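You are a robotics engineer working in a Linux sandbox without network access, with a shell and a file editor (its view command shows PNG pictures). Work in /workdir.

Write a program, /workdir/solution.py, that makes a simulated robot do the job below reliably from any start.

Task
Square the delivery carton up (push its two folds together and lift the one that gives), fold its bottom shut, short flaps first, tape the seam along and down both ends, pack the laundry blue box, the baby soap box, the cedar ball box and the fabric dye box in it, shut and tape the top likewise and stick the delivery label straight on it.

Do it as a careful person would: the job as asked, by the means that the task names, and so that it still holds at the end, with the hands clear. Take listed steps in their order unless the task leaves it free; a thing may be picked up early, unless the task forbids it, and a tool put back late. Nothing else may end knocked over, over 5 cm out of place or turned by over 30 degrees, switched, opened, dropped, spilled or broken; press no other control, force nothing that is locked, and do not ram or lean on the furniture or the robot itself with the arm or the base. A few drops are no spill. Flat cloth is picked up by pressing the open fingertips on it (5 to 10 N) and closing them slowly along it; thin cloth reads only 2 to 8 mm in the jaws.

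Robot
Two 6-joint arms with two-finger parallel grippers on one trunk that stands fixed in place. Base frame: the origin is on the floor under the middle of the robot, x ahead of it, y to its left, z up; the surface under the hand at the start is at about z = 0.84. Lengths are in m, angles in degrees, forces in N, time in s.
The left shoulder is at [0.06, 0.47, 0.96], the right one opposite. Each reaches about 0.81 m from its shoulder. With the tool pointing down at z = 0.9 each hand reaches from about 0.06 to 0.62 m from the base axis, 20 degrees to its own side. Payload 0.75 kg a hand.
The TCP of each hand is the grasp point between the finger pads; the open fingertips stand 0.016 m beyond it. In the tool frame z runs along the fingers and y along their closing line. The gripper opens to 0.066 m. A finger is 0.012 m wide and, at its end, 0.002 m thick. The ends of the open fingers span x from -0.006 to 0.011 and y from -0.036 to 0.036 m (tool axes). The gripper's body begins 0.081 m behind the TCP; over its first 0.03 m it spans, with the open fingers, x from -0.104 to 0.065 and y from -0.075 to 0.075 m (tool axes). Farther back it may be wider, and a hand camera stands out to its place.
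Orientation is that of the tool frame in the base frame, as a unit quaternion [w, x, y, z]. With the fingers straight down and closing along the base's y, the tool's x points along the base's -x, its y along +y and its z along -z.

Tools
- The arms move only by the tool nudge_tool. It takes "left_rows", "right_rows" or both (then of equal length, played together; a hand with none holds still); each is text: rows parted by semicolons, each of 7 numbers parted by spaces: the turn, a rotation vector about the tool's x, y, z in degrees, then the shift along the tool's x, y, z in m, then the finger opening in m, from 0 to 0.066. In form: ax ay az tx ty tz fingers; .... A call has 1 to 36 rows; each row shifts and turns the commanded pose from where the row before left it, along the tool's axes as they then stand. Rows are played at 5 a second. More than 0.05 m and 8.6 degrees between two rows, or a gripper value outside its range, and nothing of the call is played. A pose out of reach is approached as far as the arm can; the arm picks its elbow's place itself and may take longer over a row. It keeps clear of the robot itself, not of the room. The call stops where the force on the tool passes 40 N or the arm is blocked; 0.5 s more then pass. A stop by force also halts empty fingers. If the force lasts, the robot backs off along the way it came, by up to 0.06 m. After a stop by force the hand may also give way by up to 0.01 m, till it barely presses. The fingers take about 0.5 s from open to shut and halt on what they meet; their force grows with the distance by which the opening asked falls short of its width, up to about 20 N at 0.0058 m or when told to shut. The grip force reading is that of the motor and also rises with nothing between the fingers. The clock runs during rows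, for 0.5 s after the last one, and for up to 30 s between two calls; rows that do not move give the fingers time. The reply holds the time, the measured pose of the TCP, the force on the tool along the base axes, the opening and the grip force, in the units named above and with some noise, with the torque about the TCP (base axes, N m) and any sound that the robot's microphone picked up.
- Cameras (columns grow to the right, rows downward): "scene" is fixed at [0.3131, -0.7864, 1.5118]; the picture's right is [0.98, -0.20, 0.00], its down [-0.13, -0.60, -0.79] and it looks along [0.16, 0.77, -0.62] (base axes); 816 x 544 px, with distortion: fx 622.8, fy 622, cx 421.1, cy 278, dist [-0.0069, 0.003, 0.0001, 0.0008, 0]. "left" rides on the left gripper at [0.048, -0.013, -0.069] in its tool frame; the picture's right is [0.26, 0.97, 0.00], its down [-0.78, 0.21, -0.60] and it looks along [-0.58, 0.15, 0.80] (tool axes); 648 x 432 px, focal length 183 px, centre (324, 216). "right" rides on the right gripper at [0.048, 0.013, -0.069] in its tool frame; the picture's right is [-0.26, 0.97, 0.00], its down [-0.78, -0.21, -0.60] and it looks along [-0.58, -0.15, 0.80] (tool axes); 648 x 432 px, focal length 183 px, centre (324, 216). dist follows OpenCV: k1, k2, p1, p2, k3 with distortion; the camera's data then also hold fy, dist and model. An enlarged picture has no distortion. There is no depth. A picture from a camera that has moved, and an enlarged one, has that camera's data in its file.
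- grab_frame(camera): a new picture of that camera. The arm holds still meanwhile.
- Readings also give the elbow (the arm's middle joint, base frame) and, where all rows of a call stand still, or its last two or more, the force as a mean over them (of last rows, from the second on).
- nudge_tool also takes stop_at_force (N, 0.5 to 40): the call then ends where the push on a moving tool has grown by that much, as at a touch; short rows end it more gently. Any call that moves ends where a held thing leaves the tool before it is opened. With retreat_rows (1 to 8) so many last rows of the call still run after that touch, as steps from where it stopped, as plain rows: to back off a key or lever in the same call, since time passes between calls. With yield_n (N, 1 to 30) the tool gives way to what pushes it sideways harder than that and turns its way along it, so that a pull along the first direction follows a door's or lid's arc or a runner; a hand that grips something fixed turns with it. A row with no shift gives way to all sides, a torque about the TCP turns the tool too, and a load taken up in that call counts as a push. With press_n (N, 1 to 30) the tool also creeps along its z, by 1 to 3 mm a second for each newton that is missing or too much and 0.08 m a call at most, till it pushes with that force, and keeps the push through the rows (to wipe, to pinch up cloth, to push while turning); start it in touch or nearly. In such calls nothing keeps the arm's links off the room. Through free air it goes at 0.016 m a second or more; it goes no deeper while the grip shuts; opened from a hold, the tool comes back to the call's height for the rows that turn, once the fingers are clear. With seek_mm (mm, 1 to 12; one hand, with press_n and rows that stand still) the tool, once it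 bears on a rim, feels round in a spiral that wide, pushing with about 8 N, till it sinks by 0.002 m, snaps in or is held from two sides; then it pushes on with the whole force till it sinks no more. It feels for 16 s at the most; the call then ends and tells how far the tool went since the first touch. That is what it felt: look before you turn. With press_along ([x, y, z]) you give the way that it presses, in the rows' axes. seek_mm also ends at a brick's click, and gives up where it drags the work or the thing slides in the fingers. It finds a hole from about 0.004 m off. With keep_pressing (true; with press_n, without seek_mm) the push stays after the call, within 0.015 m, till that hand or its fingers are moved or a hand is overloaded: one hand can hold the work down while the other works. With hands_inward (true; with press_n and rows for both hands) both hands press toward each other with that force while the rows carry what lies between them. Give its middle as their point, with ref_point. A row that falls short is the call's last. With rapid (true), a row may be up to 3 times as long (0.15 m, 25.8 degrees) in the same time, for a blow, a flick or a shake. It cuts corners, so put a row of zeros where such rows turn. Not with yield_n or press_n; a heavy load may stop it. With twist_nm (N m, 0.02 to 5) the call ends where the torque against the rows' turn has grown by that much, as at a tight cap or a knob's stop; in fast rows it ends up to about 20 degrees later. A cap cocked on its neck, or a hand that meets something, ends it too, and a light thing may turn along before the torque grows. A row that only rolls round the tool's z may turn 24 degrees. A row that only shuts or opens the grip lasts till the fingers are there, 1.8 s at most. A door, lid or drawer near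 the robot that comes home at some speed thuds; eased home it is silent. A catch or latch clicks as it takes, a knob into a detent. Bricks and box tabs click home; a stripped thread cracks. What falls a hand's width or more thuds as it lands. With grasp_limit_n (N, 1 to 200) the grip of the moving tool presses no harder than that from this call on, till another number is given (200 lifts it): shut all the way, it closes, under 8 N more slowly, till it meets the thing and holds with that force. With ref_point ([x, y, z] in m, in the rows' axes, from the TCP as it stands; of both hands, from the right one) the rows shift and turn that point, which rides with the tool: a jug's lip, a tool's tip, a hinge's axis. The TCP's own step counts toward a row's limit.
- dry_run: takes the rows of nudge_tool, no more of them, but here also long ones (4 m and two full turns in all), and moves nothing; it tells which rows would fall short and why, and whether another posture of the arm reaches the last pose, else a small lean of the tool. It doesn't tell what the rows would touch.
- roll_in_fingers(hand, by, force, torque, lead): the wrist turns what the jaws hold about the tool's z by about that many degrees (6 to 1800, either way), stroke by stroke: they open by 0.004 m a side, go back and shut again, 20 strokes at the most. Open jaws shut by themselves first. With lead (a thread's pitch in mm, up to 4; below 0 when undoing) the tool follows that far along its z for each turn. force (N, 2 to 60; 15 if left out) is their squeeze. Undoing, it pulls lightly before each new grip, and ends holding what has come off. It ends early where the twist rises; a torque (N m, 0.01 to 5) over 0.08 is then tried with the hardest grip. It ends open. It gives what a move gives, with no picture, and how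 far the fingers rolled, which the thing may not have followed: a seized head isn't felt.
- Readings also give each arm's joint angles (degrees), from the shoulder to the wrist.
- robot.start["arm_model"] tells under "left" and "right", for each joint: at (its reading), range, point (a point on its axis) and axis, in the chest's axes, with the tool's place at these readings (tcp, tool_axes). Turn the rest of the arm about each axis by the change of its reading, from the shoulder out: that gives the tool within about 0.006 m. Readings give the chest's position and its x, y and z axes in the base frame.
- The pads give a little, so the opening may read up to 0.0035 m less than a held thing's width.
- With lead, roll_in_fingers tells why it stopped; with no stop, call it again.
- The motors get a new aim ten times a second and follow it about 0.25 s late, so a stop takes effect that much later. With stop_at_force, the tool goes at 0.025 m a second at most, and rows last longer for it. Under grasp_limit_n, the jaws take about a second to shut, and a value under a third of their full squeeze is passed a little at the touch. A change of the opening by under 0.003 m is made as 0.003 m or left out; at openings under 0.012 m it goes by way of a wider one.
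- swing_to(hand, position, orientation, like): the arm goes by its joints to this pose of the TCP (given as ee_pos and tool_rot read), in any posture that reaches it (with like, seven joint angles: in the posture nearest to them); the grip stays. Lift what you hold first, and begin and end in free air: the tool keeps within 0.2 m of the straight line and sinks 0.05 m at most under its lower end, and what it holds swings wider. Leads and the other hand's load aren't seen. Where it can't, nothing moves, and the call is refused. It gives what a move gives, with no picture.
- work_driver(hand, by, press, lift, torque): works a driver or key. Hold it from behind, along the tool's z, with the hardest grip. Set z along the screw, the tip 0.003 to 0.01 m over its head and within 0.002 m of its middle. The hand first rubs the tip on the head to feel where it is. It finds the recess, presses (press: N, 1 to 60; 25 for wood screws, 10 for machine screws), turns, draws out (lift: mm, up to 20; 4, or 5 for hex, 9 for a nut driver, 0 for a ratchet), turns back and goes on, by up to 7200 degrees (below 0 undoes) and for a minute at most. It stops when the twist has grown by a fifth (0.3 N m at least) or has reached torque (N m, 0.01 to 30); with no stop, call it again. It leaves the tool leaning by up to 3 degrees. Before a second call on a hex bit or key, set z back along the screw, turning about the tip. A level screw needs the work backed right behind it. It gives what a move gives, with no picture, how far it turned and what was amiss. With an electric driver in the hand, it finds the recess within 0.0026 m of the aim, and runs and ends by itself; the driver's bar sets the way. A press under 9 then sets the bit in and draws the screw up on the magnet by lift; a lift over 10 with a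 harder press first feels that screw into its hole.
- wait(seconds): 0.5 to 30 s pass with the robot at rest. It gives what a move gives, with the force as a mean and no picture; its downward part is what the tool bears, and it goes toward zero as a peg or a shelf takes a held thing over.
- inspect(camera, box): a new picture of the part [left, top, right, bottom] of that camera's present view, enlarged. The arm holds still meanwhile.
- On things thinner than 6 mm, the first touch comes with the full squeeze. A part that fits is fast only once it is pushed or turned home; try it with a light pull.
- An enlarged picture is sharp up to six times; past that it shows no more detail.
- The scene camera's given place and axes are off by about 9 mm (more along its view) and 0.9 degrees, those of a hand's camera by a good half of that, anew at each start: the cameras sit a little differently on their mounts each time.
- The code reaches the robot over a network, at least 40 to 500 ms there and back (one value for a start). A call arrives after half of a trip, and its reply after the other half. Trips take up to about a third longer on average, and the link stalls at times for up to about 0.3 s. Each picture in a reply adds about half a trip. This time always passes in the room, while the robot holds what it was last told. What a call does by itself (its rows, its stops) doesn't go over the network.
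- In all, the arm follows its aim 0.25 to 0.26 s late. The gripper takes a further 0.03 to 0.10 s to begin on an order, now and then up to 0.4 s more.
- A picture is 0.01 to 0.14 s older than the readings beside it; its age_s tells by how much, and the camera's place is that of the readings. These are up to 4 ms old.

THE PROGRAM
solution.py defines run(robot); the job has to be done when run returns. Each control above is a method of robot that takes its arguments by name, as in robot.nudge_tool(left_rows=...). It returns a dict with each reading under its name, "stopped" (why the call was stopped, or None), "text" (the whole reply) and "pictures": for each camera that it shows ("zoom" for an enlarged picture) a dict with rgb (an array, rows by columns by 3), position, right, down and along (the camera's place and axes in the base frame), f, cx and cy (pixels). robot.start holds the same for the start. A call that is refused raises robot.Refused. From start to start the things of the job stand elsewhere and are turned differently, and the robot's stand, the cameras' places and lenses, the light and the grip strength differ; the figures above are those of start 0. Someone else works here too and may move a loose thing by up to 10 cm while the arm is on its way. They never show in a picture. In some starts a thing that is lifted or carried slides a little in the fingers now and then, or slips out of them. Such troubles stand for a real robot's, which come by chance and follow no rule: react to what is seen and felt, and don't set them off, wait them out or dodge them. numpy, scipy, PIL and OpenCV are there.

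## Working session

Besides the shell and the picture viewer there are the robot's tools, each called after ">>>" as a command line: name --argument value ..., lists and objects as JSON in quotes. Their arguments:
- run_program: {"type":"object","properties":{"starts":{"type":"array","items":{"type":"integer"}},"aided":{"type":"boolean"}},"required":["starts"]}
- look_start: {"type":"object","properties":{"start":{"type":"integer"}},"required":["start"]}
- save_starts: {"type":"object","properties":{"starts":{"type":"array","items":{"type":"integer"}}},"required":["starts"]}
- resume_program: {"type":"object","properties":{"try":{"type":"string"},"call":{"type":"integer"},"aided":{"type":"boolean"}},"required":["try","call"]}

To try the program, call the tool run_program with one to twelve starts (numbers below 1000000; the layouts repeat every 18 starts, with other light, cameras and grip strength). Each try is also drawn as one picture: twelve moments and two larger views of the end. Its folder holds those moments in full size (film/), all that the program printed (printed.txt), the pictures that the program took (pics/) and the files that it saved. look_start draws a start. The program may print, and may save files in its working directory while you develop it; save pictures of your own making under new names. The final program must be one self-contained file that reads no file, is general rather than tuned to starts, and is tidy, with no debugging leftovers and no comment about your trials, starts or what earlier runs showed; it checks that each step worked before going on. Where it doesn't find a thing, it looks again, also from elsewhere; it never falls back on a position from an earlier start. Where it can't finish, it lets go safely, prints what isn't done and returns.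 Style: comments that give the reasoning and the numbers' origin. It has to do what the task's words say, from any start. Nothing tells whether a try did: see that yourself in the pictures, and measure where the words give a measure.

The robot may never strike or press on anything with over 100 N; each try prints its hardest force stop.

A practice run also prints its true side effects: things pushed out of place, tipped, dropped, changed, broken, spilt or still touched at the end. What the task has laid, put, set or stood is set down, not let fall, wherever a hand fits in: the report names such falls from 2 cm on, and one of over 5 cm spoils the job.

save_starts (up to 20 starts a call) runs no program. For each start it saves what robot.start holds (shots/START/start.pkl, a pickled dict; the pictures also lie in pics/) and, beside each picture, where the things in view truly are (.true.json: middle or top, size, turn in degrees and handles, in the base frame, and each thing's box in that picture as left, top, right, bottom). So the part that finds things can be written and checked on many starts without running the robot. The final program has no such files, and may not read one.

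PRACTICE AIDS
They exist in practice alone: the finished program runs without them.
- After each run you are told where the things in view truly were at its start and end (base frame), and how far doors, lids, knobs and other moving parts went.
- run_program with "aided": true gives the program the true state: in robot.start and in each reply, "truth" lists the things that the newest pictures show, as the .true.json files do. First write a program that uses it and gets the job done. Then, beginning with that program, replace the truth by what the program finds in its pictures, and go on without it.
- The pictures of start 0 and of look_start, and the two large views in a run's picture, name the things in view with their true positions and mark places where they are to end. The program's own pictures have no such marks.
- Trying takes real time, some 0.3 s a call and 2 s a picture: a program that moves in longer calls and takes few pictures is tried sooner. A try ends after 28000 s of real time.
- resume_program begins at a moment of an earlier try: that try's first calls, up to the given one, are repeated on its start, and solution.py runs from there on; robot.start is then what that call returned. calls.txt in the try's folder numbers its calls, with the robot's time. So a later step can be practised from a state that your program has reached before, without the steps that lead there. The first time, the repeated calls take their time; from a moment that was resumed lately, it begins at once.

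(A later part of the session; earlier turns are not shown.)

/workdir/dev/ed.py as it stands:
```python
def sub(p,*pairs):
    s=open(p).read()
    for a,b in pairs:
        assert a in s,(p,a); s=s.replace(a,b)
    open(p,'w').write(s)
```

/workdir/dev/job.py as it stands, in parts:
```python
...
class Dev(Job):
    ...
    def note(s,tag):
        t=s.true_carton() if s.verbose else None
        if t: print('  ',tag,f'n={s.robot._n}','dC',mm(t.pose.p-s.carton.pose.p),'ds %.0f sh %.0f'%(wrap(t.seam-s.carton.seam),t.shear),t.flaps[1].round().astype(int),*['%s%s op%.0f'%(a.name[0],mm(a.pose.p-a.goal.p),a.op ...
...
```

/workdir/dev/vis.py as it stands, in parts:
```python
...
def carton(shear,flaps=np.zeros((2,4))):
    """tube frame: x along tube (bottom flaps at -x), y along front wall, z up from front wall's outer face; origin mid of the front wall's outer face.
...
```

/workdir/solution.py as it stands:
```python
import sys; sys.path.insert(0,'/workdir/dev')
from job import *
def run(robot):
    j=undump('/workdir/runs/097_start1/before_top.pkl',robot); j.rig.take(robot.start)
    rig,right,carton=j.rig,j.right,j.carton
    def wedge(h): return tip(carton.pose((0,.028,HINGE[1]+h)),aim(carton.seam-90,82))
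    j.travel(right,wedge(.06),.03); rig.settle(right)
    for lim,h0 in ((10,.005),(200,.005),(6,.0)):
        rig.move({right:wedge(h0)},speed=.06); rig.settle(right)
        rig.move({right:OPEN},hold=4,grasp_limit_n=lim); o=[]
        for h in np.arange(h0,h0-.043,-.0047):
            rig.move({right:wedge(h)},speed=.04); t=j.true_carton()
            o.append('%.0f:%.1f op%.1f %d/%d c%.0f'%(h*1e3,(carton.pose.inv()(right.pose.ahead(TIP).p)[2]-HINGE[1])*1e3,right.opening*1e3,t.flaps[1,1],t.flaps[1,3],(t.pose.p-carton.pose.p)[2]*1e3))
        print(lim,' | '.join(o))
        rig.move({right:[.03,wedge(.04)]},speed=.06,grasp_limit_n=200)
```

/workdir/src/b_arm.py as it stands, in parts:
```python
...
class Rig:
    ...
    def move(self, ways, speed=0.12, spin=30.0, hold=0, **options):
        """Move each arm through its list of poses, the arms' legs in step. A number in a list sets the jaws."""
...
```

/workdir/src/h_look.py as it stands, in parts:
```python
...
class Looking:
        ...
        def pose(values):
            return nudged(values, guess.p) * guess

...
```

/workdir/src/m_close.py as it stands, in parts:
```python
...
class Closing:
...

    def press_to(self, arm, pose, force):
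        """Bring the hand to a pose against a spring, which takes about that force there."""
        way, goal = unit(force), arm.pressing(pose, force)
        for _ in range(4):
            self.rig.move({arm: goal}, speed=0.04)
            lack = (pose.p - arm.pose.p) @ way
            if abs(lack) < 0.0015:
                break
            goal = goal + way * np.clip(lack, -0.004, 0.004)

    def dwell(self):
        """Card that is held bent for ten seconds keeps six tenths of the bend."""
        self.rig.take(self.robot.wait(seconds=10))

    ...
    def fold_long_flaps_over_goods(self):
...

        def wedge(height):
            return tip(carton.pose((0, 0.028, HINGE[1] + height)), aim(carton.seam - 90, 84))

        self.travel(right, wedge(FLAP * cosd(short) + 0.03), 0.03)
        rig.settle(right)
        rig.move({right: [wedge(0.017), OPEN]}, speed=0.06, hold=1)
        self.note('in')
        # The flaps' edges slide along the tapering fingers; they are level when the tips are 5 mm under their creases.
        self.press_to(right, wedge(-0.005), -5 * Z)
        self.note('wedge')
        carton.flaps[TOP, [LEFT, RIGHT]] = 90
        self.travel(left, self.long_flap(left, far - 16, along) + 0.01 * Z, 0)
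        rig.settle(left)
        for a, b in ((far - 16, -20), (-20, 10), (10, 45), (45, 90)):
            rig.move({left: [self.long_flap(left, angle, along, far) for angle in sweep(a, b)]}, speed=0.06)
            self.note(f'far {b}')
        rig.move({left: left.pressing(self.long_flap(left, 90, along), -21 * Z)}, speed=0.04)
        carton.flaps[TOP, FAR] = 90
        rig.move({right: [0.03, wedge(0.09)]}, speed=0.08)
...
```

```bash
cd /workdir; cat src/n_tape.py src/o_turn.py src/p_pack.py
```

```text
from m_close import *
# ---------------------------------------------------------------- taping

TAIL = LID - 0.051


def gun_at(roller, seam, lean):
    """The gun with its roller at a point, for taping toward the heading `seam`; at lean 0 its handle is upright."""
    ahead = rot_z(seam) @ X
    x, y = -cosd(lean) * Z - sind(lean) * ahead, sind(lean) * Z - cosd(lean) * ahead
    R = np.column_stack([x, y, np.cross(x, y)])
    return Pose(roller - R @ ROLLER, R)


def twisted(gun, force, give):
    """The gun turned about the grip by `give` degrees per N m of its own weight and of a force on its roller."""
    grip, axis = gun(HANDLE), gun.R[:, 2]
    torque = np.cross(gun(ROLLER) - grip, force) + np.cross(gun((0.02, 0, 0)) - grip, -1.7 * Z)
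    return gun.turned(give * axis * (axis @ torque), grip)


class Taping:
    """Takes the tape gun, tapes the seam that faces up, and lays the gun down."""

    def over_handle(self, gun, along, depth):
        """The right tool over the handle of the lying gun, its TCP that far below the handle's axis."""
        return Pose(gun((along, HANDLE[1], -depth)), aim(heading(gun.R[:, 0]), 90))

    def reach_for_gun(self, along, depth, above, opening):
        """Bring the right hand over the lying gun's handle, and see from there that it has not been moved."""
        for _ in range(4):
            self.travel(self.right, self.over_handle(self.gun.pose, along, depth) + above * Z, opening, vec(0, 0, 90, 0, 90, 0))
            if self.stays(self.gun, self.right, 0.006):
                return self.over_handle(self.gun.pose, along, depth)
            self.see(self.gun, self.right, 0.3, 75)
        raise Trouble('the tape gun does not stay where it was seen')

    def slide_gun(self, goal):
        """Take the lying gun's handle between the fingertips and slide it over its board."""
        rig, right = self.rig, self.right
        start, end = self.reach_for_gun(-0.052, 0.004, 0.08, OPEN), self.over_handle(goal, -0.052, 0.004)
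        rig.move({right: start + 0.035 * Z}, speed=0.08)
        rig.settle(right)
        rig.move({right: start}, speed=0.06)
        rig.settle(right)
        rig.move({right: 0.0}, hold=2)
        rig.move({right: end}, speed=0.06)
        rig.move({right: [0.05, end + 0.07 * Z]})
        self.gun.pose = goal
        self.see(self.gun, right, 0.3, 75)

    def overhanging(self, y):
        """The gun at that y, lying with the place where it is held 27 mm out over the table's edge."""
        point = vec(self.table_edge - y * sind(self.table_slant) - 0.027 - HANDLE[0], y, 0)
        return Pose(point + Z * (self.support(point + ROLL) + self.gun.size[2] / 2))

    def take_gun(self):
        """Between the fingertips the gun would swing down. So its handle is drawn out over the table's edge and
        taken at the fingers' roots, where it lies against the hand."""
        rig, right, gun = self.rig, self.right, self.gun
        for _ in range(3):
            goal = self.overhanging(gun.pose.p[1])
            if abs(gun.pose(HANDLE)[0] - goal(HANDLE)[0]) < 0.008 and abs(heading(gun.pose.R[:, 0])) < 12:
                break
            self.slide_gun(goal)
        deep = self.reach_for_gun(HANDLE[0], 0.053, 0.125, OPEN)
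        rig.move({right: (deep + 0.03 * Z, 0.05)}, speed=0.08)
        rig.settle(right)
        rig.move({right: deep}, speed=0.04)
        rig.settle(right, tries=1)
        rig.move({right: 0.0}, hold=3)
        self.carry(right, gun, 0.2)
        rig.move({right: deep + 0.12 * Z}, speed=0.06)
        self.note('gun up')
        # It can slide and swing in the plane of the jaws, which the left camera sees from the side.
        self.travel(right, Pose(self.carton.pose.p * (0, 1, 0) + (0.27, -0.13, 1.1), aim(0, 90)))
        self.watch(self.left, (right.pose * gun.in_hand).p, 0.26, -15, 10)
        self.see_held(gun, 'left', 'scene')

    def gun_has_shifted(self):
        """Over the carton the cameras see the gun to about 5 mm only, so just a larger change is believed."""
        before = self.gun.in_hand
        self.see_held(self.gun, 'left', 'scene')
        if norm(self.gun.in_hand(ROLLER) - before(ROLLER)) < 0.009:
            self.gun.in_hand = before
        return self.gun.in_hand is not before

    def lay_gun(self, place):
        rig, right = self.rig, self.right
        deep = place * self.gun.in_hand.inv()
        self.travel(right, deep + 0.1 * Z, like=vec(0, 0, 90, 0, 90, 0))
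        rig.move({right: deep + 0.025 * Z}, speed=0.08)
        rig.settle(right)
        rig.move({right: deep}, speed=0.03)
        self.let_go(self.gun)
        self.gun.pose = place
        rig.move({right: [0.05, deep + 0.11 * Z]}, speed=0.08)

    def hold_lid(self, along):
        """The left fingers come down astride the seam and hold both long flaps shut."""
        carton, rig, left = self.carton, self.rig, self.left

        def at(angle, dip):
            point = carton.flap(NEAR, angle)((along, 0.056, CARD / 2))
            _, half, z = carton.pose.inv()(point)
            pose = tip(carton.pose((along, 0, z + 0.004)), aim(carton.seam - 180, dip))
            return left.pressing(pose, -Z * np.interp(angle, (52, 90), (0, 19))), min(OPEN, max(2 * half - 0.004, 0.03))

        dip = next((dip for dip in range(50, 30, -4) if left.stretch(at(45, dip)[0] + 0.025 * Z) < REACH), 30)
        self.travel(left, at(45, dip)[0] + 0.025 * Z, OPEN)
        rig.settle(left)
        rig.move({left: [at(angle, dip) for angle in sweep(50, 90)]}, speed=0.06, hold=1)

    def roller(self, x, z, facing, lean, force):
        """The right tool's pose with the roller pressing on the carton at (x, z) of its seam's plane.

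        `facing` is the surface's direction: -90 the right wall, 0 the lid, 90 the left wall. The gun twists about
        the grip by 8 degrees per N m, wrist and pads together, and the arm gives by 1 mm for 0.8 N."""
        carton = self.carton
        normal = carton.pose.R @ vec(sind(facing), 0, cosd(facing))
        gun = gun_at(carton.pose((x, 0, z)) + normal * ROLLER_RADIUS, carton.seam, lean)
        return twisted(gun, normal * force, -8) * self.gun.in_hand.inv() - normal * force / 800

    def over_the_top(self, start, end):
        """Postures from one call of `roller` to another, across the place where the wrist is straight.

        Keeping the gun upright there would spin the forearm into its stop. So the forearm's roll goes evenly from
        the one value to the other, and the gun may lean sideways meanwhile; its roller stays where it should be."""
        right, ahead = self.right, self.carton.pose.R[:, 0]
        first, last = (min(right.postures(self.roller(*end_)), key=lambda q: abs(q[3] - 90), default=None)
                       for end_ in (start, end))
        if first is None or last is None:
            raise Trouble('the gun cannot be brought round the first edge')
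        point, postures = self.gun.in_hand(ROLLER), []
        for share in np.linspace(0, 1, 2 + int((end[3] - start[3]) / 7)):
            wanted, q = self.roller(*(vec(*start) + share * (vec(*end) - start))), first + share * (last - first)

            def miss(change):
                pose = right.forward(q + np.insert(change, 3, 0))
                spin = turn_of(pose.R @ wanted.R.T)
                clear = unit(Z - ahead) * 0.025 * math.radians(norm(spin))  # a roller that leans dips one rim
                return [*(pose(point) - wanted(point) - clear) * 1000, spin[2], spin @ np.cross(Z, ahead)]

            postures.append(q + np.insert(least_squares(miss, np.zeros(5)).x, 3, 0))
        return postures

    def roll(self, *stations, speed=0.05, tries=4):
        """Move the roller through stations, steering it by the joints' readings.

        The force readings are all friction. How hard the roller presses shows in how far the soft arm is held
        back; at the first station it goes deeper till that is right, and it keeps correcting from there."""
        right, carton = self.right, self.carton
        for index, station in enumerate(stations):
            x, z, facing, _, force = station
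            normal = carton.pose.R @ vec(sind(facing), 0, cosd(facing))
            for _ in range(tries if index == 0 else 1):
                self.rig.move({right: self.roller(*station) + self.steer}, speed=speed)
                is_at, sent_to = ((pose * self.gun.in_hand)(ROLLER) for pose in (right.pose, right.goal))
                miss = (carton.pose((x, 0, z)) + normal * ROLLER_RADIUS
                        - twisted(right.pose * self.gun.in_hand, normal * force, 3)(ROLLER))
                if force:
                    sunk = miss @ normal
                    lever = np.cross(is_at - right.pose.p, normal) @ right.pose.R[:, 2]
                    lacking = force * (1 / 800 + math.radians(4.9) * lever ** 2) - (is_at - sent_to) @ normal
                    miss = miss - normal * (sunk + (lacking if sunk < 0.008 else 0))
                self.steer = np.clip(self.steer + 0.7 * miss, -0.02, 0.02)
                self.look((x, z, is_at, miss))
                if norm(miss) < 0.003:
                    break

    def tape_seam(self):
        self.hold_lid(0.072)
        self.tape_first_wall()
        self.tape_lid()
        self.tape_last_wall()

    def tape_first_wall(self):
        rig, right = self.rig, self.right
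        self.steer = np.zeros(3)
        self.travel(right, self.roller(-END - 0.05, LID + 0.01, -90, -48, 0), like=vec(0, 0, 90, 90, 60, 110))
        self.gun_has_shifted()
        self.roll((-END - 0.01, TAIL, -90, -55, 0))
        self.roll(*[(-END, z, -90, -55, 6.5) for z in (TAIL, LID - 0.03, LID - 0.009)], speed=0.04)
        start, end = (-END - 0.002, LID, -70, -35, 0), (-END + 0.006, LID + 0.005, 0, 30, 0)
        rig.move({right: self.roller(*start)}, speed=0.06)
        rig.follow({right: self.over_the_top(start, end)})
        self.steer = np.zeros(3)
        self.roll(end)

    def tape_lid(self):
        carton, rig, left = self.carton, self.rig, self.left
        self.roll(*[(x, LID, 0, lean, 5) for x, lean in ((-END + 0.008, 30), (-0.07, 21), (-0.03, 12))], tries=2)
        # The tape holds the flaps now. The left hand makes way and holds the carton beside the tape,
        # because the tape's pull would tip it over.
        beside = self.beside_seam()
        rig.move({left: [left.pose + carton.pose.R @ vec(0.02, 0, 0.012), (beside + 0.02 * Z, 0.0)]}, speed=0.08)
        rig.settle(left)
        rig.move({left: [beside, left.pressing(beside, -14 * Z)]}, speed=0.05)
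        self.roll(*[(x, LID, 0, lean, 5) for x, lean in ((0.015, 18), (0.06, 24), (END - 0.013, 30))], tries=1)
        self.steer = np.zeros(3)
        carton.flaps[TOP] = 90

    def beside_seam(self):
        return tip(self.carton.pose((0.09, -0.064, LID + 0.005)), aim(self.carton.seam - 222, 21))

    def tape_last_wall(self):
        """Pressed end on, the gun tends to swing aside between the jaws till its roll lies against the hand.
        If it has done so, the wall is taped again with the gun as it then sits."""
        carton, rig, left, right = self.carton, self.rig, self.left, self.right
        self.roll((END, LID + 0.005, 15, 50, 0), (END + 0.004, LID + 0.003, 55, 75, 0), tries=1)
        for _ in range(3):
            self.roll((END + 0.006, LID - 0.008, 90, 85, 0))
            self.roll(*[(END, z, 90, 85, 5.5) for z in (LID - 0.012, LID - 0.03, TAIL)], speed=0.03)
            self.roll((END + 0.008, TAIL, 90, 85, 0), tries=1)
            if not self.gun_has_shifted():
                break
        # The blade cuts the tape once the gun is about 0.1 m from where it last stuck.
        off = self.roller(END, TAIL, 90, 85, 0)
        rig.move({right: [off + carton.pose.R @ vec(0.025, 0.025, 0.02), off + carton.pose.R @ vec(0.025, 0.07, 0.135)]}, speed=0.08)
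        self.look((0, 0, X, X * 0))
        beside = self.beside_seam()
        rig.move({left: [beside + 0.015 * Z, beside + carton.pose.R @ vec(0.05, -0.01, 0.04)]})
from n_tape import *
# ---------------------------------------------------------------- turning the carton over


class Turning:
    def turn_over(self, place):
        """Hold the taped carton between both hands by its end walls, roll it over, and set it down at `place`.

        The hands are 150 mm across and have to clear the table both before and after, which is 180 mm apart in the
        carton's axes. So the jaws are upright, and the axis lies midway between the two."""
        carton, rig = self.carton, self.rig
        pivot = vec(0, 0, (LID - HINGE[0] - FLAP) / 2)

        def hand(arm, axis, roll, out=0.0):
            seam = heading(axis.R[:, 0])
            R = aim(seam + 180 if arm is self.left else min(seam, max(carton.seam, WRIST_LIMIT)), 0, 90 - roll * arm.side)
            return tip(axis((arm.side * (END + out), 0, 0)), R)

        def squeezing(axis, roll, force=9.0):
            return {arm: arm.pressing(hand(arm, axis, roll), -axis.R[:, 0] * arm.side * force) for arm in rig.arms}

        def bear(stations, speed):
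            ways = [squeezing(*station) for station in stations]
            rig.move({arm: [way[arm] for way in ways] for arm in rig.arms}, speed=speed, spin=25)

        start = Pose(carton.pose(pivot), rot_z(carton.seam))
        end = Pose(vec(*place.p[:2], TABLE + LID - pivot[2]), place.R)
        for arm, like in ((self.right, vec(0, 45, 85, 70, 110, -45)), (self.left, vec(-65, 35, 110, -10, -55, 95))):
            self.travel(arm, hand(arm, start, 0, 0.03) + 0.025 * Z, 0.032, like)
        rig.move({arm: hand(arm, start, 0, 0.012) for arm in rig.arms}, speed=0.06)
        rig.settle(*rig.arms)
        rig.move({arm: hand(arm, start, 0) for arm in rig.arms}, speed=0.03)
        bear([(start, 0, force) for force in (3, 6, 9)], 0.03)
        self.note('squeezed')
        bear([(start + height * Z, 0) for height in (0.015, 0.03, 0.045)], 0.05)
        self.note('lifted')
        for a in (0, 60, 120):
            bear([(start + 0.045 * Z, roll) for roll in range(a + 5, a + 61, 5)], 0.08)
            self.note('rolled')
        # With the jaws upright again, the carton can turn between them as on hinges.
        bear([(start.toward(end, share) + 0.045 * Z, 180) for share in np.linspace(0, 1, 7)[1:]], 0.06)
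        bear([(end + height * Z, 180) for height in (0.03, 0.015, 0.006, 0)], 0.03)
        self.note('down')
        bear([(end, 180, force) for force in (6, 3, 0)], 0.03)
        rig.move({arm: [hand(arm, end, 180, 0.015) + 0.003 * Z, hand(arm, end, 180, 0.035) + 0.04 * Z] for arm in rig.arms},
                 speed=0.06)
        self.carton = Carton(Pose(vec(*place.p[:2], TABLE + LID), place.R), 90, [[90] * 4, [0] * 4])
        self.note('off')
from o_turn import *
# ---------------------------------------------------------------- packing

SPREAD = -39  # where the long flaps rest after spreading
LEAN = 18  # the right hand holds a box leaning this far along it, so that its camera block fits in the carton


class Packing:
    def spread_long_flaps(self):
        """The hand is as wide as the carton, so both long flaps are bent outward first, at once for balance.

        A finger's edge lies across each flap's rim and presses toward the crease, so that friction holds it there."""
        carton, rig, left, right = self.carton, self.rig, self.left, self.right

        def at(arm, angle, share, dip):
            if arm is left:
                flap, R, edge = carton.flap(FAR, angle), aim(carton.seam - 207, dip), vec(0.0155, -0.035, -0.008)
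            else:
                flap, R, edge = carton.flap(NEAR, angle), aim(carton.seam - 90, 58), vec(0.0155, 0, -0.008)
            pose = Pose(flap((-0.082 * arm.side, FLAP, -CARD / 2)) - R @ edge, R)
            force = flap.R @ vec(0, -np.interp(-angle, (20, 65), (5, 1)), 0.76 * crease_force(-angle))
            return arm.pressing(pose, force * share)

        dip = next((dip for dip in range(50, 32, -3) if left.stretch(at(left, -45, 1, dip)) < REACH), 32)
        inward = {arm: carton.pose.R[:, 1] * arm.side for arm in rig.arms}
        for arm in (right, left):
            self.travel(arm, at(arm, 0, 0, dip) + 0.025 * Z + 0.004 * inward[arm], OPEN)
        rig.settle(*rig.arms)
        rig.move({arm: at(arm, 0, 0, dip) + 0.003 * Z for arm in rig.arms}, speed=0.04)
        self.note(f'hook {dip}')
        for a, b in ((0, -58),):
            rig.move({arm: [at(arm, angle, 1, dip) for angle in sweep(a, b)] for arm in rig.arms}, speed=0.05)
            self.note(f'spread {b}')
        self.dwell()
        rig.move({arm: [at(arm, angle, 0, dip) + 0.004 * Z for angle in sweep(-58, -30)] + [at(arm, -30, 0, dip) + 0.03 * Z]
                  for arm in rig.arms}, speed=0.08)
        carton.flaps[TOP, [FAR, NEAR]] = SPREAD

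    def box_grip(self, box):
        """How the left hand takes the box: by its rear half, with the camera block trailing."""
        left = self.left
        others = self.blocks(without=box)
        options = []
        for flip, dip, skew, bank in itertools.product((0, 180), (50, 45, 55), (0, 8, -8, 16, -16), (0, 8, -8)):
            frame = box.pose * Pose(R=rot_z(flip))
            pose = tip(frame((-0.014, 0, box.size[2] / 2 - 0.021)), frame.R @ rot_x(bank) @ aim(skew, dip, 180))
            way = [pose + 0.07 * Z, pose + 0.035 * Z, pose]
            for course in left.courses(way):
                gap = min(gap_to(left, q, others) for q in course)
                options.append((1000 * min(gap, 0.01) - abs(skew) / 6 - abs(bank) / 3 - abs(dip - 50) / 6
                                - 500 * max(0, max(map(left.stretch, way)) - REACH), frame, pose, course[0], gap, dip, skew, bank))
        if not options:
            raise Trouble(f'the {box.name} is out of reach')
        _, box.pose, pose, like, *info = max(options, key=lambda option: option[0])
        print('pick', box.name, info, like.round(), left.stretch(pose))
        return pose, like

    def pick_box(self, box):
        rig, left = self.rig, self.left
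        for _ in range(4):
            pose, like = self.box_grip(box)
            self.travel(left, pose + 0.07 * Z, OPEN, like)
            seen = box.pose
            if self.stays(box, left):
                break
            self.see(box, left)
        else:
            raise Trouble(f'the {box.name} does not stay where it was seen')
        pose = box.pose * seen.inv() * pose
        rig.move({left: pose + 0.03 * Z}, speed=0.1)
        rig.settle(left)
        rig.move({left: [pose, 0.0]}, speed=0.05, hold=2)
        self.carry(left, box, 0.06)
        rig.move({left: pose + 0.07 * Z}, speed=0.08)

    def hand_over(self, box):
        """Only the right arm reaches down into the carton; it takes the box from the left hand by its other half."""
        rig, left, right = self.rig, self.left, self.right
        grip = tip(vec(0.021, 0, box.size[2] / 2 - 0.012), aim(180, 90 - LEAN))
        place = Pose((min(self.table_edge + 0.03, 0.35), 0.0, 1.04), rot_z(-90) @ rot_y(12))
        self.travel(left, place * box.in_hand.inv())
        rig.settle(left)
        self.travel(right, (left.pose * box.in_hand * grip).ahead(-0.06), OPEN, like=vec(60, 0, 90, 0, 90, -20))
        self.see_held(box, 'left', 'right')
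        take = left.pose * box.in_hand * grip
        rig.move({right: take.ahead(-0.03)}, speed=0.06)
        rig.settle(right)
        rig.move({right: [take, 0.0]}, speed=0.04, hold=2)
        self.let_go(box)
        self.carry(right, box, 0.06)
        rig.move({left: [OPEN, left.goal - box.pose.R[:, 0] * 0.07]})

    def stow(self, box, end, side):
        """Set the box down in a quarter of the carton. The hand leans toward the middle both ways."""
        carton, rig, right = self.carton, self.rig, self.right
        floor = 2 * CARD - LID

        self.see_held(box, 'right', 'left')

        def at(x, y, height):
            R = rot_x(15 * side) @ rot_z(90 + 90 * end)
            return carton.pose * Pose((x * end, y * side, floor + box.size[2] / 2 + height), R) * box.in_hand.inv()

        way = [at(0.04, 0.022, 0.1), at(0.046, 0.028, 0.05), at(0.046, 0.032, 0.012)]
        self.travel(right, way[0], like=vec(40, 0, 90, 0, 90, -13 + 90 * end))
        rig.settle(right)
        rig.move({right: way[1]}, speed=0.08)
        rig.settle(right)
        rig.move({right: way[2]}, speed=0.04)
        self.note('low')
        self.let_go(box)
        rig.move({right: float(box.size[1] + 0.008)}, hold=1)
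        rig.move({right: way[1::-1]}, speed=0.08)
        box.pose = carton.pose * Pose((0.046 * end, 0.032 * side, floor + box.size[2] / 2))
```

```bash
cd /workdir; cat src/q_label.py src/z_job.py dev/job.py dev/drv.py dev/p.sh dev/show.py dev/ed.py
```

```text
from p_pack import *
# ---------------------------------------------------------------- the label

PINCH = 0.012  # how far onto the label the fingertips go


class Labelling:
    def take_label(self):
        """Pinch the end that stands out over the feeder. The hand dips so that its rail clears the board."""
        self.see(self.label, self.left)
        rig, left, label = self.rig, self.left, self.label.pose
        at = tip(label((PINCH - LABEL[0] / 2, 0, 0)), label.R @ aim(0, 18, 90))
        self.travel(left, at + label.R @ vec(-0.035, 0, 0.012), 0.022, like=vec(-50, 30, 100, -75, -54, 136))
        rig.move({left: at + label.R @ vec(-0.022, 0, 0)})
        rig.settle(left)
        rig.move({left: [at, 0.0]}, speed=0.04, hold=2)
        rig.move({left: [at + label.R @ vec(*step) for step in ((-0.01, 0, 0.02), (-0.07, 0, 0.06), (-0.13, 0, 0.1))]},
                 speed=0.05)
        self.label.pose = None
        self.held['left'] = aim(0, 18, 90).T @ vec(0.085, 0, -0.05) + vec((-0.04, 0, TIP), (0.04, 0, TIP))

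    def stick_label(self):
        """The label goes lengthwise on the near long flap, as the instruction sheet shows it.

        Its free end hangs 50 mm down, 85 mm ahead of the fingers. That end is set down first and the hand sinks
        backward. The right fingers keep it in place while the left ones slide off the glue, and press it down all
        over; wiping would drag the carton along."""
        carton, rig, left, right = self.carton, self.rig, self.left, self.right
        y = 0.036

        def holding(x, height):
            return tip(carton.pose((x, y, LID + height)), aim(carton.seam - 180, 22, 90))

        def dab(x, height, force=0):
            return right.pressing(tip(carton.pose((x, y, LID + 0.003 + height)), aim(carton.seam, 55)), -force * Z)

        def press(*places):
            rig.move({right: [pose for x in places for pose in (dab(x, 0.012), dab(x, 0, 7), dab(x, 0, 7), dab(x, 0.012))]},
                     speed=0.04)

        self.travel(left, holding(0.028, 0.085))
        rig.move({left: holding(0.028, 0.062)})
        rig.settle(left)
        self.tl('over')
        rig.move({left: [holding(0.028, 0.048), holding(0.038, 0.028), holding(0.043, 0.011)]}, speed=0.03)
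        self.tl('laid')
        self.travel(right, dab(-0.047, 0.04), 0.054)
        rig.settle(right)
        press(-0.047, -0.028, -0.009)
        rig.move({right: dab(-0.009, 0, 6)}, speed=0.04)
        rig.move({left: [0.008, holding(0.07, 0.011), holding(0.13, 0.04)]}, speed=0.03)
        self.held['left'] = ()
        self.tl('off')
        rig.move({right: dab(-0.009, 0.012)}, speed=0.04)
        press(0.009, 0.028, 0.047)
        rig.move({right: 0.016})
        press(0.047, 0.028, 0.009, -0.009, -0.028, -0.047)
        rig.move({right: dab(-0.047, 0.06)})
        self.tl('pressed')
from q_label import *
# ---------------------------------------------------------------- the job


class Job(Looking, Squaring, Closing, Taping, Turning, Packing, Labelling):
    def __init__(self, robot):
        self.robot, self.rig = robot, Rig(robot)
        self.left, self.right = self.rig.arms
        self.held = {'left': (), 'right': ()}
        self.carton = None
        self.gun = Thing('tape gun', ['red', 'tape'], (0.306, 0.125, 0.058), GUN_BLOCKS, GUN_SHAPE)
        self.boxes = [Thing(name, [colour], size) for name, colour, size in GOODS]
        self.label, self.feeder = Thing('label', ['white'], LABEL), Thing('label feeder', ['dark'], FEEDER)
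        self.boards = [Thing(name, ['grey'], (0.34, wide, BOARD), span((-0.17, 0.17), (-wide / 2, wide / 2), (-BOARD, 0))[None],
                             block((0, 0, 0), (0.34, wide, 0.0004))[None])
                       for name, wide in (('tape gun board', 0.16), ('goods board', 0.22))]
        # Till the table has been surveyed, the hands keep 0.1 m above it, and clear of its far side.
        self.room = np.array([PLATFORM, span((0.2, 1.1), (-0.9, 0.9), (0.7, TABLE + 0.1)), span((0.68, 1.1), (-0.9, 0.9), (0.7, 1.3))])

    def work_place(self, upright):
        """Where both hands reach the standing carton best, between the two boards (from a search over the moves)."""
        right, left = self.boards[0].blocks()[..., 1].max(), self.boards[1].blocks()[..., 1].min()
        if upright:
            x = self.table_edge + 0.065
            return Pose((x, min(max(-0.12 - 0.5 * (x - 0.335), right + 0.2), left - 0.145), TABLE + LID), rot_z(134))
        x = max(0.375, self.table_edge + 0.06)
        return Pose((x, min(max(-0.155, right + 0.155), left - 0.15), TABLE + HINGE[0] + FLAP), rot_z(121 if x < 0.42 else 118))

    def step_open(self):
        for _ in range(5):
            self.open_tube()
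            self.see_carton()
            if self.carton.shear > 60:
                return
        raise Trouble('the carton could not be opened')

    def step_stand(self):
        self.stand_tube(self.work_place(False))
        self.see_carton()

    def step_short(self):
        self.fold_short_flaps()

    def step_crease(self):
        for wall in (RIGHT, LEFT):
            self.crease_short_flap(wall)
        self.see_carton()

    def step_long(self):
        self.fold_long_flaps()

    def step_gun(self):
        self.take_gun()

    def step_tape(self):
        self.tape_seam()

    def step_lay(self):
        self.lay_gun(self.overhanging(self.boards[0].pose.p[1] - 0.16))
        self.see_carton()

    def step_turn(self):
        self.turn_over(self.work_place(True))
        self.see_carton()

    def step_spread(self):
        self.spread_long_flaps()
        self.see_carton()

    def step_pack(self):
        for box, (end, side) in zip(self.boxes, ((1, -1), (-1, -1), (1, 1), (-1, 1))):
            self.pick_box(box)
            self.hand_over(box)
            self.stow(box, end, side)
            self.search(box, [self.shot('right')], box.pose, 0.02, (-15, 0, 15))
            box.pose = None
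        self.see_carton()

    def step_top(self):
        self.fold_long_flaps_over_goods()

    def step_home(self):
        self.lay_gun(self.overhanging(self.gun_home.p[1]))
        self.slide_gun(self.gun_home)
        self.see_carton()

    def step_label(self):
        self.take_label()
        self.stick_label()
        self.see_carton()
"""dev: the real Job, with every look compared with the truth and logged"""
from rec import *
mm=lambda v,n=0:(np.asarray(v)*1000).round(n).astype(float if n else int)
def fake(T): return type('r',(),{'reply':{'truth':list(T.values())}})()
STEPS='survey open stand short crease long gun tape lay turn spread pack short2 top gun2 tape2 home label'.split()
class Dev(Job):
    real=True; table_slant=-.65; cheat=False; verbose=False
    def __init__(s,robot):
        Job.__init__(s,robot); s.T={}
    def T_(s,views=()):
        T={}
        for v in views: T.update(v.truth)
        T.update(truth(s.rig)); return T
    def shot(s,c):
        v=Job.shot(s,c); s.T.update(v.truth); return v
    def step_survey(s): s.survey()
    def find_flat_carton(s):
        V=Job.find_flat_carton(s)
        if s.T:
            t=tmodel(fake(s.T)); G=place_of(s.carton)*place_of(t).inv(); p=place_of(t).p; R=rot_z(heading(G.R[:,0]))
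            s.rig.gauge=G=Pose(G(p)*(1,1,0)+p*Z-R@p,R)
            for v in V: v.truth={k:h._gauged(t,G) for k,t in v.truth.items()}
            print('gauge',mm(G(p)-p),round(heading(R[:,0]),1),[a.error.round(1).tolist() for a in s.rig.arms])
        s.log('cal',V); return V
    def log(s,tag,views,*more):
        os.makedirs('looks',exist_ok=True); dump((s,views,*more),'looks/%03d_%s.pkl'%(s.robot._n,tag.replace(' ','_')),s.rig)
    def true_pose(s,thing,views=()):
        T=s.T_(views); t=T.get({'tape gun':'red tape gun'}.get(thing.name,thing.name))
        if not t: return None,None
        if thing is s.gun and thing.holder:
            P=s.right.pose.inv(); c=P(t['centre']); u=unit(c-P(t['handles'][0])-.0165*Y); w=unit(np.cross(u,Y)); return s.right.pose*Pose(c,np.column_stack([u,np.cross(w,u),w])),t
        yaw=t['yaw']+(90 if thing.name[-4:] in('abel','eder','oard') else 0)
        return Pose(vec(*t['centre'])+Z*BOARD/2*thing.name.endswith('board'),rot_z(yaw)),t
    def seen(s,thing,views,pose,agreement):
        P,t=s.true_pose(thing,views); o=[pose.p]
        if P and thing is s.gun and thing.holder:
            I=s.right.pose.inv(); piv=lambda p:'%.1f'%math.degrees(math.asin((I*p).R[2,0])); s.true_in_hand=I*P
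            o=['roller err',mm(I(pose(ROLLER))-I(P(ROLLER))),'piv',piv(pose),'true',piv(P),mm((I*P).p)]
        elif P: o=['err',mm(pose.p-P.p,1),'yaw %.1f'%wrap(heading(pose.R[:,0])-heading(P.R[:,0]),180)]+(['tilt',t['tilt']] if t['tilt'] else [])
        print(f'[{s.robot._n}] see',thing.name.split()[-1 if thing.name[-1]!='x' else 0],'held'*bool(thing.holder),'%.2f'%agreement,*o)
        s.log(thing.name+'_held'*bool(thing.holder),views,thing,pose,P)
    def see_held(s,thing,*cams):
        s.true_in_hand=None; ok=Job.see_held(s,thing,*cams)
        if s.cheat and thing is s.gun and s.true_in_hand: thing.in_hand=s.true_in_hand
        return ok
    def true_carton(s,views=()):
        T=s.T_(views)
        if not T: return None
        t=s.rig.tc=tmodel(fake(T),getattr(s.rig,'tc',None)); return t if t is None or t.lies else canon(t,s.carton.seam)
    def seen_carton(s,views,c,agreement):
        t=s.true_carton(views); d=lambda a:str(np.round(a).astype(int)).replace('  ',' ')
        print(f'[{s.robot._n}] see carton %.2f'%agreement,mm(c.pose.p),'s %.0f sh %.0f'%(c.seam,c.shear),d(c.flaps[1]),*(['err',mm(c.pose.p-t.pose.p,1),'%.1f %.1f'%(wrap(c.seam-t.seam),c.shear-t.shear),d(c.flaps[1]-t.flaps[1])] if t else []))
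        s.log('carton',views,s.carton,c,t)
    def note(s,tag):
        t=s.true_carton() if s.verbose else None
        if t: print('  ',tag,f'n={s.robot._n}','dC',mm(t.pose.p-s.carton.pose.p),'ds %.0f sh %.0f'%(wrap(t.seam-s.carton.seam),t.shear),t.flaps[1].round().astype(int),*['%s%s op%.0f'%(a.name[0],mm(a.pose.p-a.goal.p),a.opening*1000) for a in s.rig.arms],*heard(s.rig))
    def look(s,tag):
        if not s.verbose or not s.T: return
        c=s.true_carton(); R=s.right; P,_=s.true_pose(s.gun); P=P or R.pose*s.gun.in_hand; Ci=s.carton.pose.inv()
        print('  ',*mm((tag[0],tag[1]-LID)),'dC',mm((Ci*c.pose).p),'ro',mm(c.pose.inv()(P(ROLLER))-LID*Z),'miss',mm(Ci.R@tag[3]),'st',mm(Ci.R@s.steer),'piv%.0f'%math.degrees(math.asin((R.pose.inv()*P).R[2,0])),*[x[7:] for x in heard(s.rig)])
    def tl(s,tag):
        t=truth(s.rig).get('label'); Ci=s.carton.pose.inv()
        if s.verbose: print('  ',tag,t and (mm(Ci(t['centre'])-LID*Z),'yaw %.0f'%wrap(t['yaw']-90-s.carton.seam,180),t['tilt']),'tips',*[mm(Ci(a.pose.ahead(TIP).p)-LID*Z) for a in s.rig.arms],*heard(s.rig))
def go(robot,first='survey',last='label',src=None,**kw):
    """src: run folder whose state before step `first` is taken up"""
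    import traceback
    if src: j=undump(f'/workdir/runs/{src}/before_{first}.pkl',robot); j.rig.take(robot.start)
    else: j=Dev(robot)
    vars(j).update(kw); t=time.time()
    for name in STEPS[STEPS.index(first):STEPS.index(last)+1]:
        dump(j,f'before_{name}.pkl',j.rig); print(f'== {name} call {robot._n} t={time.time()-t:.0f}')
        try: getattr(j,'step_'+name.rstrip('2'))()
        except Trouble as e: print('TROUBLE',e,'call',robot._n); traceback.print_exc(limit=-4); return j
    if name!='label': dump(j,f'before_{STEPS[STEPS.index(name)+1]}.pkl',j.rig)
    print('== end call',robot._n); return j
"""python3 dev/drv.py STEP [LAST] [RUN] [k=v...]: writes solution.py that resumes before STEP of the newest run that has it; prints the resume arguments"""
import sys,glob,os,re
A=[a for a in sys.argv[1:] if '=' not in a]; kw=''.join(', '+a for a in sys.argv[1:] if '=' in a)
step=A[0]; last=next((a for a in A[1:] if not a[0].isdigit()),'label'); run=next((a for a in A[1:] if a[0].isdigit()),'')
src=''
if step!='survey':
    d=os.path.dirname(sorted(glob.glob(f'/workdir/runs/{run}*/before_{step}.pkl'))[-1]); src=os.path.basename(d)
    txt=open(d+'/printed.txt').read(); m=re.search(rf'== {step} call (\d+)',txt) or re.search(r'== end call (\d+)',txt)
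    base=re.search(r'#base (\d+)',open(d+'/solution.py').read()); n=int(m[1])-1+(int(base[1]) if base else 0)
    print(f'resume try={src} call={n}')
else: n=0
open('/workdir/solution.py','w').write(f"import sys; sys.path.insert(0,'/workdir/dev')  #base {n}\nfrom job import *\ndef run(robot): go(robot,{step!r},{last!r},src={src!r}{kw})\n")
#!/bin/bash
# prints the newest run's log up to the last 30 lines (which the tool shows itself)
d=$(ls -d /workdir/runs/*/ | tail -1); head -n -${1:-30} $d/printed.txt | sed 's/  */ /g; s/\[ /[/g' | cut -c1-140
"""python3 show.py [-t] file-glob... : overlays of logged looks (-t: at the true pose)"""
from job import *
def overlay(path,true=False,w=400):
    j,V,thing,pose,P=undump(path)[:5]; pose=P if true and P else pose
    B=pose.blocks() if isinstance(pose,Carton) else pose(thing.shape); thing=next((t for t in (j.carton,j.gun,j.label,j.feeder,*j.boards,*j.boxes) if t.name==thing.name))
    return [(draw(v,[Outline(v,B,j.things(thing,True),.005).match(thing.colours,4)],crop=B,scale=w),os.path.basename(path)[:14]+' '+v.camera) for v in V]
if __name__=='__main__':
    A=[a for a in sys.argv[1:] if a[0]!='-']; o=[x for a in A for f in sorted(glob.glob('/workdir/runs/'+a+'*')) for x in overlay(f,'-t' in sys.argv)]
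    sheet([i for i,_ in o],4,400,tags=[t for _,t in o])
def sub(p,*pairs):
    s=open(p).read()
    for a,b in pairs:
        assert a in s,(p,a); s=s.replace(a,b)
    open(p,'w').write(s)
```

```bash
cd /workdir; python3 - <<'E'
import sys; sys.path.insert(0,'dev')
from ed import sub
s=open('src/m_close.py').read()
a=s.index("    def press_to(self"); b=s.index("    def dwell(self)")
s=s[:a]+s[b:]
open('src/m_close.py','w').write(s)
sub('src/m_close.py',("aim(carton.seam - 90, 84))","aim(carton.seam - 90, 82))"),
("""        # The flaps' edges slide along the tapering fingers; they are level when the tips are 5 mm under their creases.
        self.press_to(right, wedge(-0.005), -5 * Z)
        self.note('wedge')
""","""        # The flaps' edges catch 24 mm up the tapering fingers. They press the jaws together and give way like a
        # toggle, so the soft arm is brought to that depth in small steps, by its readings.
        depth = 0.024
        for _ in range(10):
            rig.move({right: wedge(-depth)}, speed=0.04)
            lack = (right.pose.p - wedge(-0.023).p)[2]
            self.note(f'wedge {depth:.4f} {lack:.4f}')
            if abs(lack) < 0.004:
                break
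            depth += np.clip(lack / 3, -0.003, 0.002)
"""))
E
python3 dev/drv.py top 097 verbose=True
```

```text
resume try=097_start1 call=426
```

>>> resume_program --try "097_start1" --call 426 --aided true

```text
start 1: the program ran to its end; ended at 972 s after 166 calls; force stops 0; side effects: none; picture: runs/100_start1/film.png
truly, at the start (base frame, m): laundry blue box middle [0.427, 0.199, 0.869], turned -90.0 degrees; delivery carton inside top [0.4, -0.115, 0.918], turned -90.0 degrees; baby soap box middle [0.427, 0.089, 0.868], turned -90.0 degrees; cedar ball box middle [0.342, 0.2, 0.87], turned -90.0 degrees; fabric dye box middle [0.342, 0.09, 0.867], turned -90.0 degrees; delivery label middle [0.552, 0.143, 0.926], turned -90.0 degrees; delivery carton left bottom flap middle [0.36, -0.08, 0.848], turned to 0.0 degrees (shut 90.0, open 0.0); delivery carton front bottom flap middle [0.356, -0.115, 0.842], turned to 0.0 degrees (shut 90.0, open 0.0); delivery carton left wall middle [0.445, -0.08, 0.848], turned to 2.0 degrees (shut 90.0, open 0.0); delivery carton back bottom flap middle [0.356, -0.265, 0.851], turned to 0.0 degrees (shut 90.0, open 0.0); goods board middle [0.472, 0.144, 0.845], turned -90.0 degrees; delivery carton right bottom flap middle [0.36, -0.3, 0.844], turned to -0.0 degrees (shut 90.0, open 0.0); delivery carton back wall middle [0.445, -0.265, 0.851], turned to 178.0 degrees (shut 90.0, open 0.0); delivery carton left top flap middle [0.53, -0.08, 0.848], turned to 0.0 degrees (shut 90.0, open 0.0); delivery carton front top flap middle [0.534, -0.115, 0.842], turned to 0.0 degrees (shut 90.0, open 0.0); label feeder middle [0.578, 0.143, 0.888], turned -90.0 degrees
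truly, at the end (base frame, m): delivery carton middle [0.279, -0.175, 0.892], turned 136.0 degrees; delivery label middle [0.313, -0.145, 0.945], turned -132.0 degrees; delivery carton right top flap middle [0.278, -0.066, 0.939], turned to 89.8 degrees (shut 90.0, open 0.0); delivery carton front top flap middle [0.305, -0.147, 0.943], turned to 90.1 degrees (shut 90.0, open 0.0); delivery carton right wall middle [0.25, -0.04, 0.892], turned to 88.0 degrees (shut 90.0, open 0.0); delivery carton back top flap middle [0.355, -0.089, 0.943], turned to 90.0 degrees (shut 90.0, open 0.0); delivery carton left top flap middle [0.382, -0.17, 0.939], turned to 89.8 degrees (shut 90.0, open 0.0); delivery carton back wall middle [0.382, -0.061, 0.892], turned to 92.0 degrees (shut 90.0, open 0.0); delivery carton left wall middle [0.411, -0.196, 0.892], turned to 88.0 degrees (shut 90.0, open 0.0); delivery carton back bottom flap middle [0.355, -0.089, 0.842], turned to 90.0 degrees (shut 90.0, open 0.0); goods board middle [0.472, 0.144, 0.845], turned -90.0 degrees; red tape gun middle [0.458, -0.468, 0.88], turned -3.0 degrees; label feeder middle [0.578, 0.143, 0.888], turned -90.0 degrees; tape gun board middle [0.463, -0.471, 0.845], turned -95.0 degrees
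truly, parts that move: delivery carton left bottom flap turns from 90 (shut) to 0 (open) degrees: 0 at the start, 0 to 89.7 on the way, 89.7 at the end; delivery carton front bottom flap turns from 90 (shut) to 0 (open) degrees: 0 at the start, 0 to 90.1 on the way, 90 at the end; delivery carton left wall turns from 90 (shut) to 0 (open) degrees: 2 at the start, 2 to 88 on the way, 88 at the end; delivery carton back bottom flap turns from 90 (shut) to 0 (open) degrees: 0 at the start, 0 to 90.1 on the way, 90 at the end; delivery carton right bottom flap turns from 90 (shut) to 0 (open) degrees: -0 at the start, -0 to 89.8 on the way, 89.7 at the end; delivery carton back wall turns from 90 (shut) to 0 (open) degrees: 178 at the start, 92 to 178 on the way, 92 at the end; delivery carton left top flap turns from 90 (shut) to 0 (open) degrees: 0 at the start, 0 to 105.7 on the way, 89.8 at the end; delivery carton front top flap turns from 90 (shut) to 0 (open) degrees: 0 at the start, -35.4 to 90.3 on the way, 90.1 at the end
-52  -5  21] miss [104   1   1] st [28  0  9] piv0
   100 0 dC [6 0 1] ro [-47  -5  22] miss [141   1   2] st [28  0 11] piv0
   114 5 dC [6 0 1] ro [-50  -6  24] miss [159   2  -6] st [28  0 -4] piv-0
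   118 3 dC [6 0 1] ro [-52  -9  25] miss [172   4 -14] st [ 28   0 -14] piv0
   120 -8 dC [6 0 1] ro [-56 -10  27] miss [180   6 -34] st [ 28   0 -20] piv0
   120 -8 dC [6 0 1] ro [-53 -12  28] miss [176   7 -35] st [ 28   0 -20] piv0
   120 -8 dC [6 0 1] ro [-53 -12  28] miss [176   7 -34] st [ 28   0 -20] piv0
   120 -8 dC [6 0 1] ro [-52 -12  27] miss [176   7 -34] st [ 28   0 -20] piv0
   114 -12 dC [6 0 1] ro [-53  -9  15] miss [  0   4 -24] st [ 27   1 -20] piv-0
   114 -12 dC [6 0 1] ro [-53  -9  14] miss [  0   4 -24] st [ 25   3 -20] piv0 rip
   114 -12 dC [6 0 1] ro [-55  -9  14] miss [  0   3 -24] st [ 24   3 -20] piv0
   114 -12 dC [6 0 1] ro [-53  -7  14] miss [  0   2 -24] st [ 24   4 -20] piv0
   114 -30 dC [6 0 1] ro [-45   3  14] miss [  0  -2 -39] st [ 24   2 -20] piv-1
   114 -51 dC [6 0 1] ro [-27   4  14] miss [  0  -3 -59] st [ 24   0 -20] piv-1 rip
   122 -51 dC [6 0 1] ro [-1  8 14] miss [125  -6 -62] st [ 28   0 -20] piv-1 rip
[93] see gun held 0.53 roller err [-4 -1 -2] piv -2.4 true -1.3 [-69  19 -55]
   0 -52 dC [6 0 1] ro [-44  31  15] miss [0 0 0] st [ 28   0 -20] piv-3
== home call 95 t=109
refused right [ 59. -20.  97. 123. -10.  45.] [ 11. -39. 133.  77.  29.  25.] it found no way there; nothing moved
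refused right [ 59. -20.  97. 123. -10.  45.] [ 30. -31. 119.  95.  13.  33.] it found no way there; nothing moved
[110] see gun  0.58 err [ 1.   0.8 -0.1] yaw 0.6
[123] see gun  0.93 err [ 1.7  1.  -0.1] yaw 1.1
[129] see carton 0.92 [ 339 -123  891] s 136 sh 88 [90 90 87 90] err [ 0.3 -0.2 -1.2] 0.1 0.0 [ 0 0 -3 0]
== label call 129 t=136
[131] see label  1.00 err [-2.5 -0.3  0.5] yaw -0.5
refused left [-84.  -2.  61. -72. -35.  75.] [-97.  -0.  66.  52.  69.  39.] it found no way there; nothing moved
refused left [-84.  -2.  61. -72. -35.  75.] [-92.  -1.  64.   3.  28.  53.] it found no way there; nothing moved
   over (array([-13,  30,  37]), 'yaw 2', 36) tips [27 35 63] [-19 169 153]
   laid (array([-5, 31,  9]), 'yaw 2', 0) tips [43 35 11] [-19 169 154]
   off (array([-4, 31,  2]), 'yaw 2', 0) tips [131  35  40] [-9 35  7]
   pressed (array([-4, 31,  2]), 'yaw 2', 0) tips [134  34  43] [-48  38  64]
[167] see carton 0.88 [ 339 -121  891] s 135 sh 88 [90 90 87 90] err [ 0.4 -0.3 -1.2] 0.1 -0.1 [ 0 0 -3 0]
== end call 167
```

```bash
cd /workdir; dev/p.sh
```

```text
== top call 1 t=0
 in n=4 dC [-1 -1 1] ds -0 sh 88 [-40 67 -34 69] l[0 1 8] op66 r[1 -1 -2] op65
 wedge 0.0240 -0.0040 n=5 dC [-2 -2 14] ds 0 sh 88 [-40 106 -35 117] l[0 1 8] op66 r[0 -1 -3] op64
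 far -20 n=10 dC [-3 -3 6] ds 2 sh 88 [-21 104 -34 113] l[4 2 1] op0 r[-2 -1 -5] op63
 far 10 n=11 dC [-4 -3 6] ds 2 sh 88 [10 104 -34 112] l[6 2 2] op0 r[-2 -1 -6] op63
 far 45 n=12 dC [-4 -3 3] ds 2 sh 88 [40 103 -34 110] l[9 4 7] op0 r[-2 -1 -7] op62
 far 90 n=13 dC [-4 -4 1] ds 2 sh 88 [91 103 -34 109] l[2 -2 12] op0 r[-3 -2 -8] op61
 out n=15 dC [-4 -4 1] ds 2 sh 88 [90 90 -34 90] l[2 -5 38] op0 r[0 0 0] op30
 near -20 n=24 dC [-4 -4 1] ds 2 sh 88 [90 90 -14 90] l[2 -5 38] op0 r[0 0 -3] op66
 near 10 n=25 dC [-4 -4 1] ds 2 sh 88 [90 90 16 90] l[2 -5 38] op0 r[-1 0 -1] op66
 near 45 n=26 dC [-4 -4 1] ds 2 sh 88 [90 90 51 90] l[2 -5 38] op0 r[-2 1 2] op66
 near 92 n=27 dC [-4 -4 1] ds 2 sh 88 [90 90 90 90] l[2 -5 38] op0 r[1 3 11] op66
[36] see carton 0.89 [344 -126 891] s 136 sh 88 [54 90 52 90] err [0.7 0.3 -1.1] -0.1 0.2 [1 2 -1 1]
== gun2 call 36 t=43
[38] see gun 0.61 err [1.4 1.1 -0. ] yaw 0.8
 gun up n=42 dC [-1 0 1] ds 0 sh 88 [53 89 53 89] l[-2 0 7] op66 r[-1 2 -2] op11
[47] see gun held 0.69 roller err [-1 -1 -2] piv -0.6 true 0.3 [-71 17 -54]
== tape2 call 47 t=53
refused right [45. -3. 62. 1. 122. 45.] [-8. 12. 100. 106. 56. 112.] it found no way there; nothing moved
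[56] see gun held 0.58 roller err [-1 -6 -7] piv -1.0 true -0.1 [-70 19 -52]
 -124 -51 dC [0 1 1] ro [-139 -1 -56] miss [0 -1 5] st [0 -1 4] piv0
 -124 -51 dC [0 1 1] ro [-138 -2 -55] miss [-1 0 2] st [0 -1 5] piv0
 -114 -51 dC [0 1 1] ro [-126 1 -43] miss [0 1 -5] st [0 0 1] piv-1 rip
 -114 -51 dC [0 1 1] ro [-127 4 -46] miss [0 0 -4] st [0 -1 -2] piv-1
 -114 -51 dC [0 1 1] ro [-127 4 -49] miss [0 0 -2] st [0 -1 -3] piv-1
 -114 -30 dC [0 1 1] ro [-127 4 -32] miss [0 -1 4] st [0 -2 0] piv-1 rip
 -114 -9 dC [0 1 1] ro [-126 2 -8] miss [0 2 2] st [0 0 1] piv-2 rip
 -108 5 dC [0 1 1] ro [-112 -1 13] miss [3 -4 4] st [2 -3 3] piv0
 -108 5 dC [0 1 1] ro [-113 -3 16] miss [4 -2 1] st [5 -4 4] piv1
 -108 5 dC [0 1 1] ro [-111 -4 17] miss [2 -1 0] st [6 -5 4] piv0
 -106 0 dC [0 1 1] ro [-106 1 15] miss [0 1 -2] st [6 -4 2] piv-1 rip
 -70 0 dC [0 1 1] ro [-63 -7 14] miss [-9 2 1] st [0 -3 3] piv0 rip
 -30 0 dC [0 1 1] ro [-36 -4 20] miss [2 1 4] st [2 -2 5] piv-0
 15 0 dC [6 0 1] ro [-56 -7 22] miss [63 3 4] st [28 0 8] piv0
 60 0 dC [6 0 1] ro [-52 -5 21] miss [104 1 1] st [28 0 9] piv0
 100 0 dC [6 0 1] ro [-47 -5 22] miss [141 1 2] st [28 0 11] piv0
 114 5 dC [6 0 1] ro [-50 -6 24] miss [159 2 -6] st [28 0 -4] piv-0
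```

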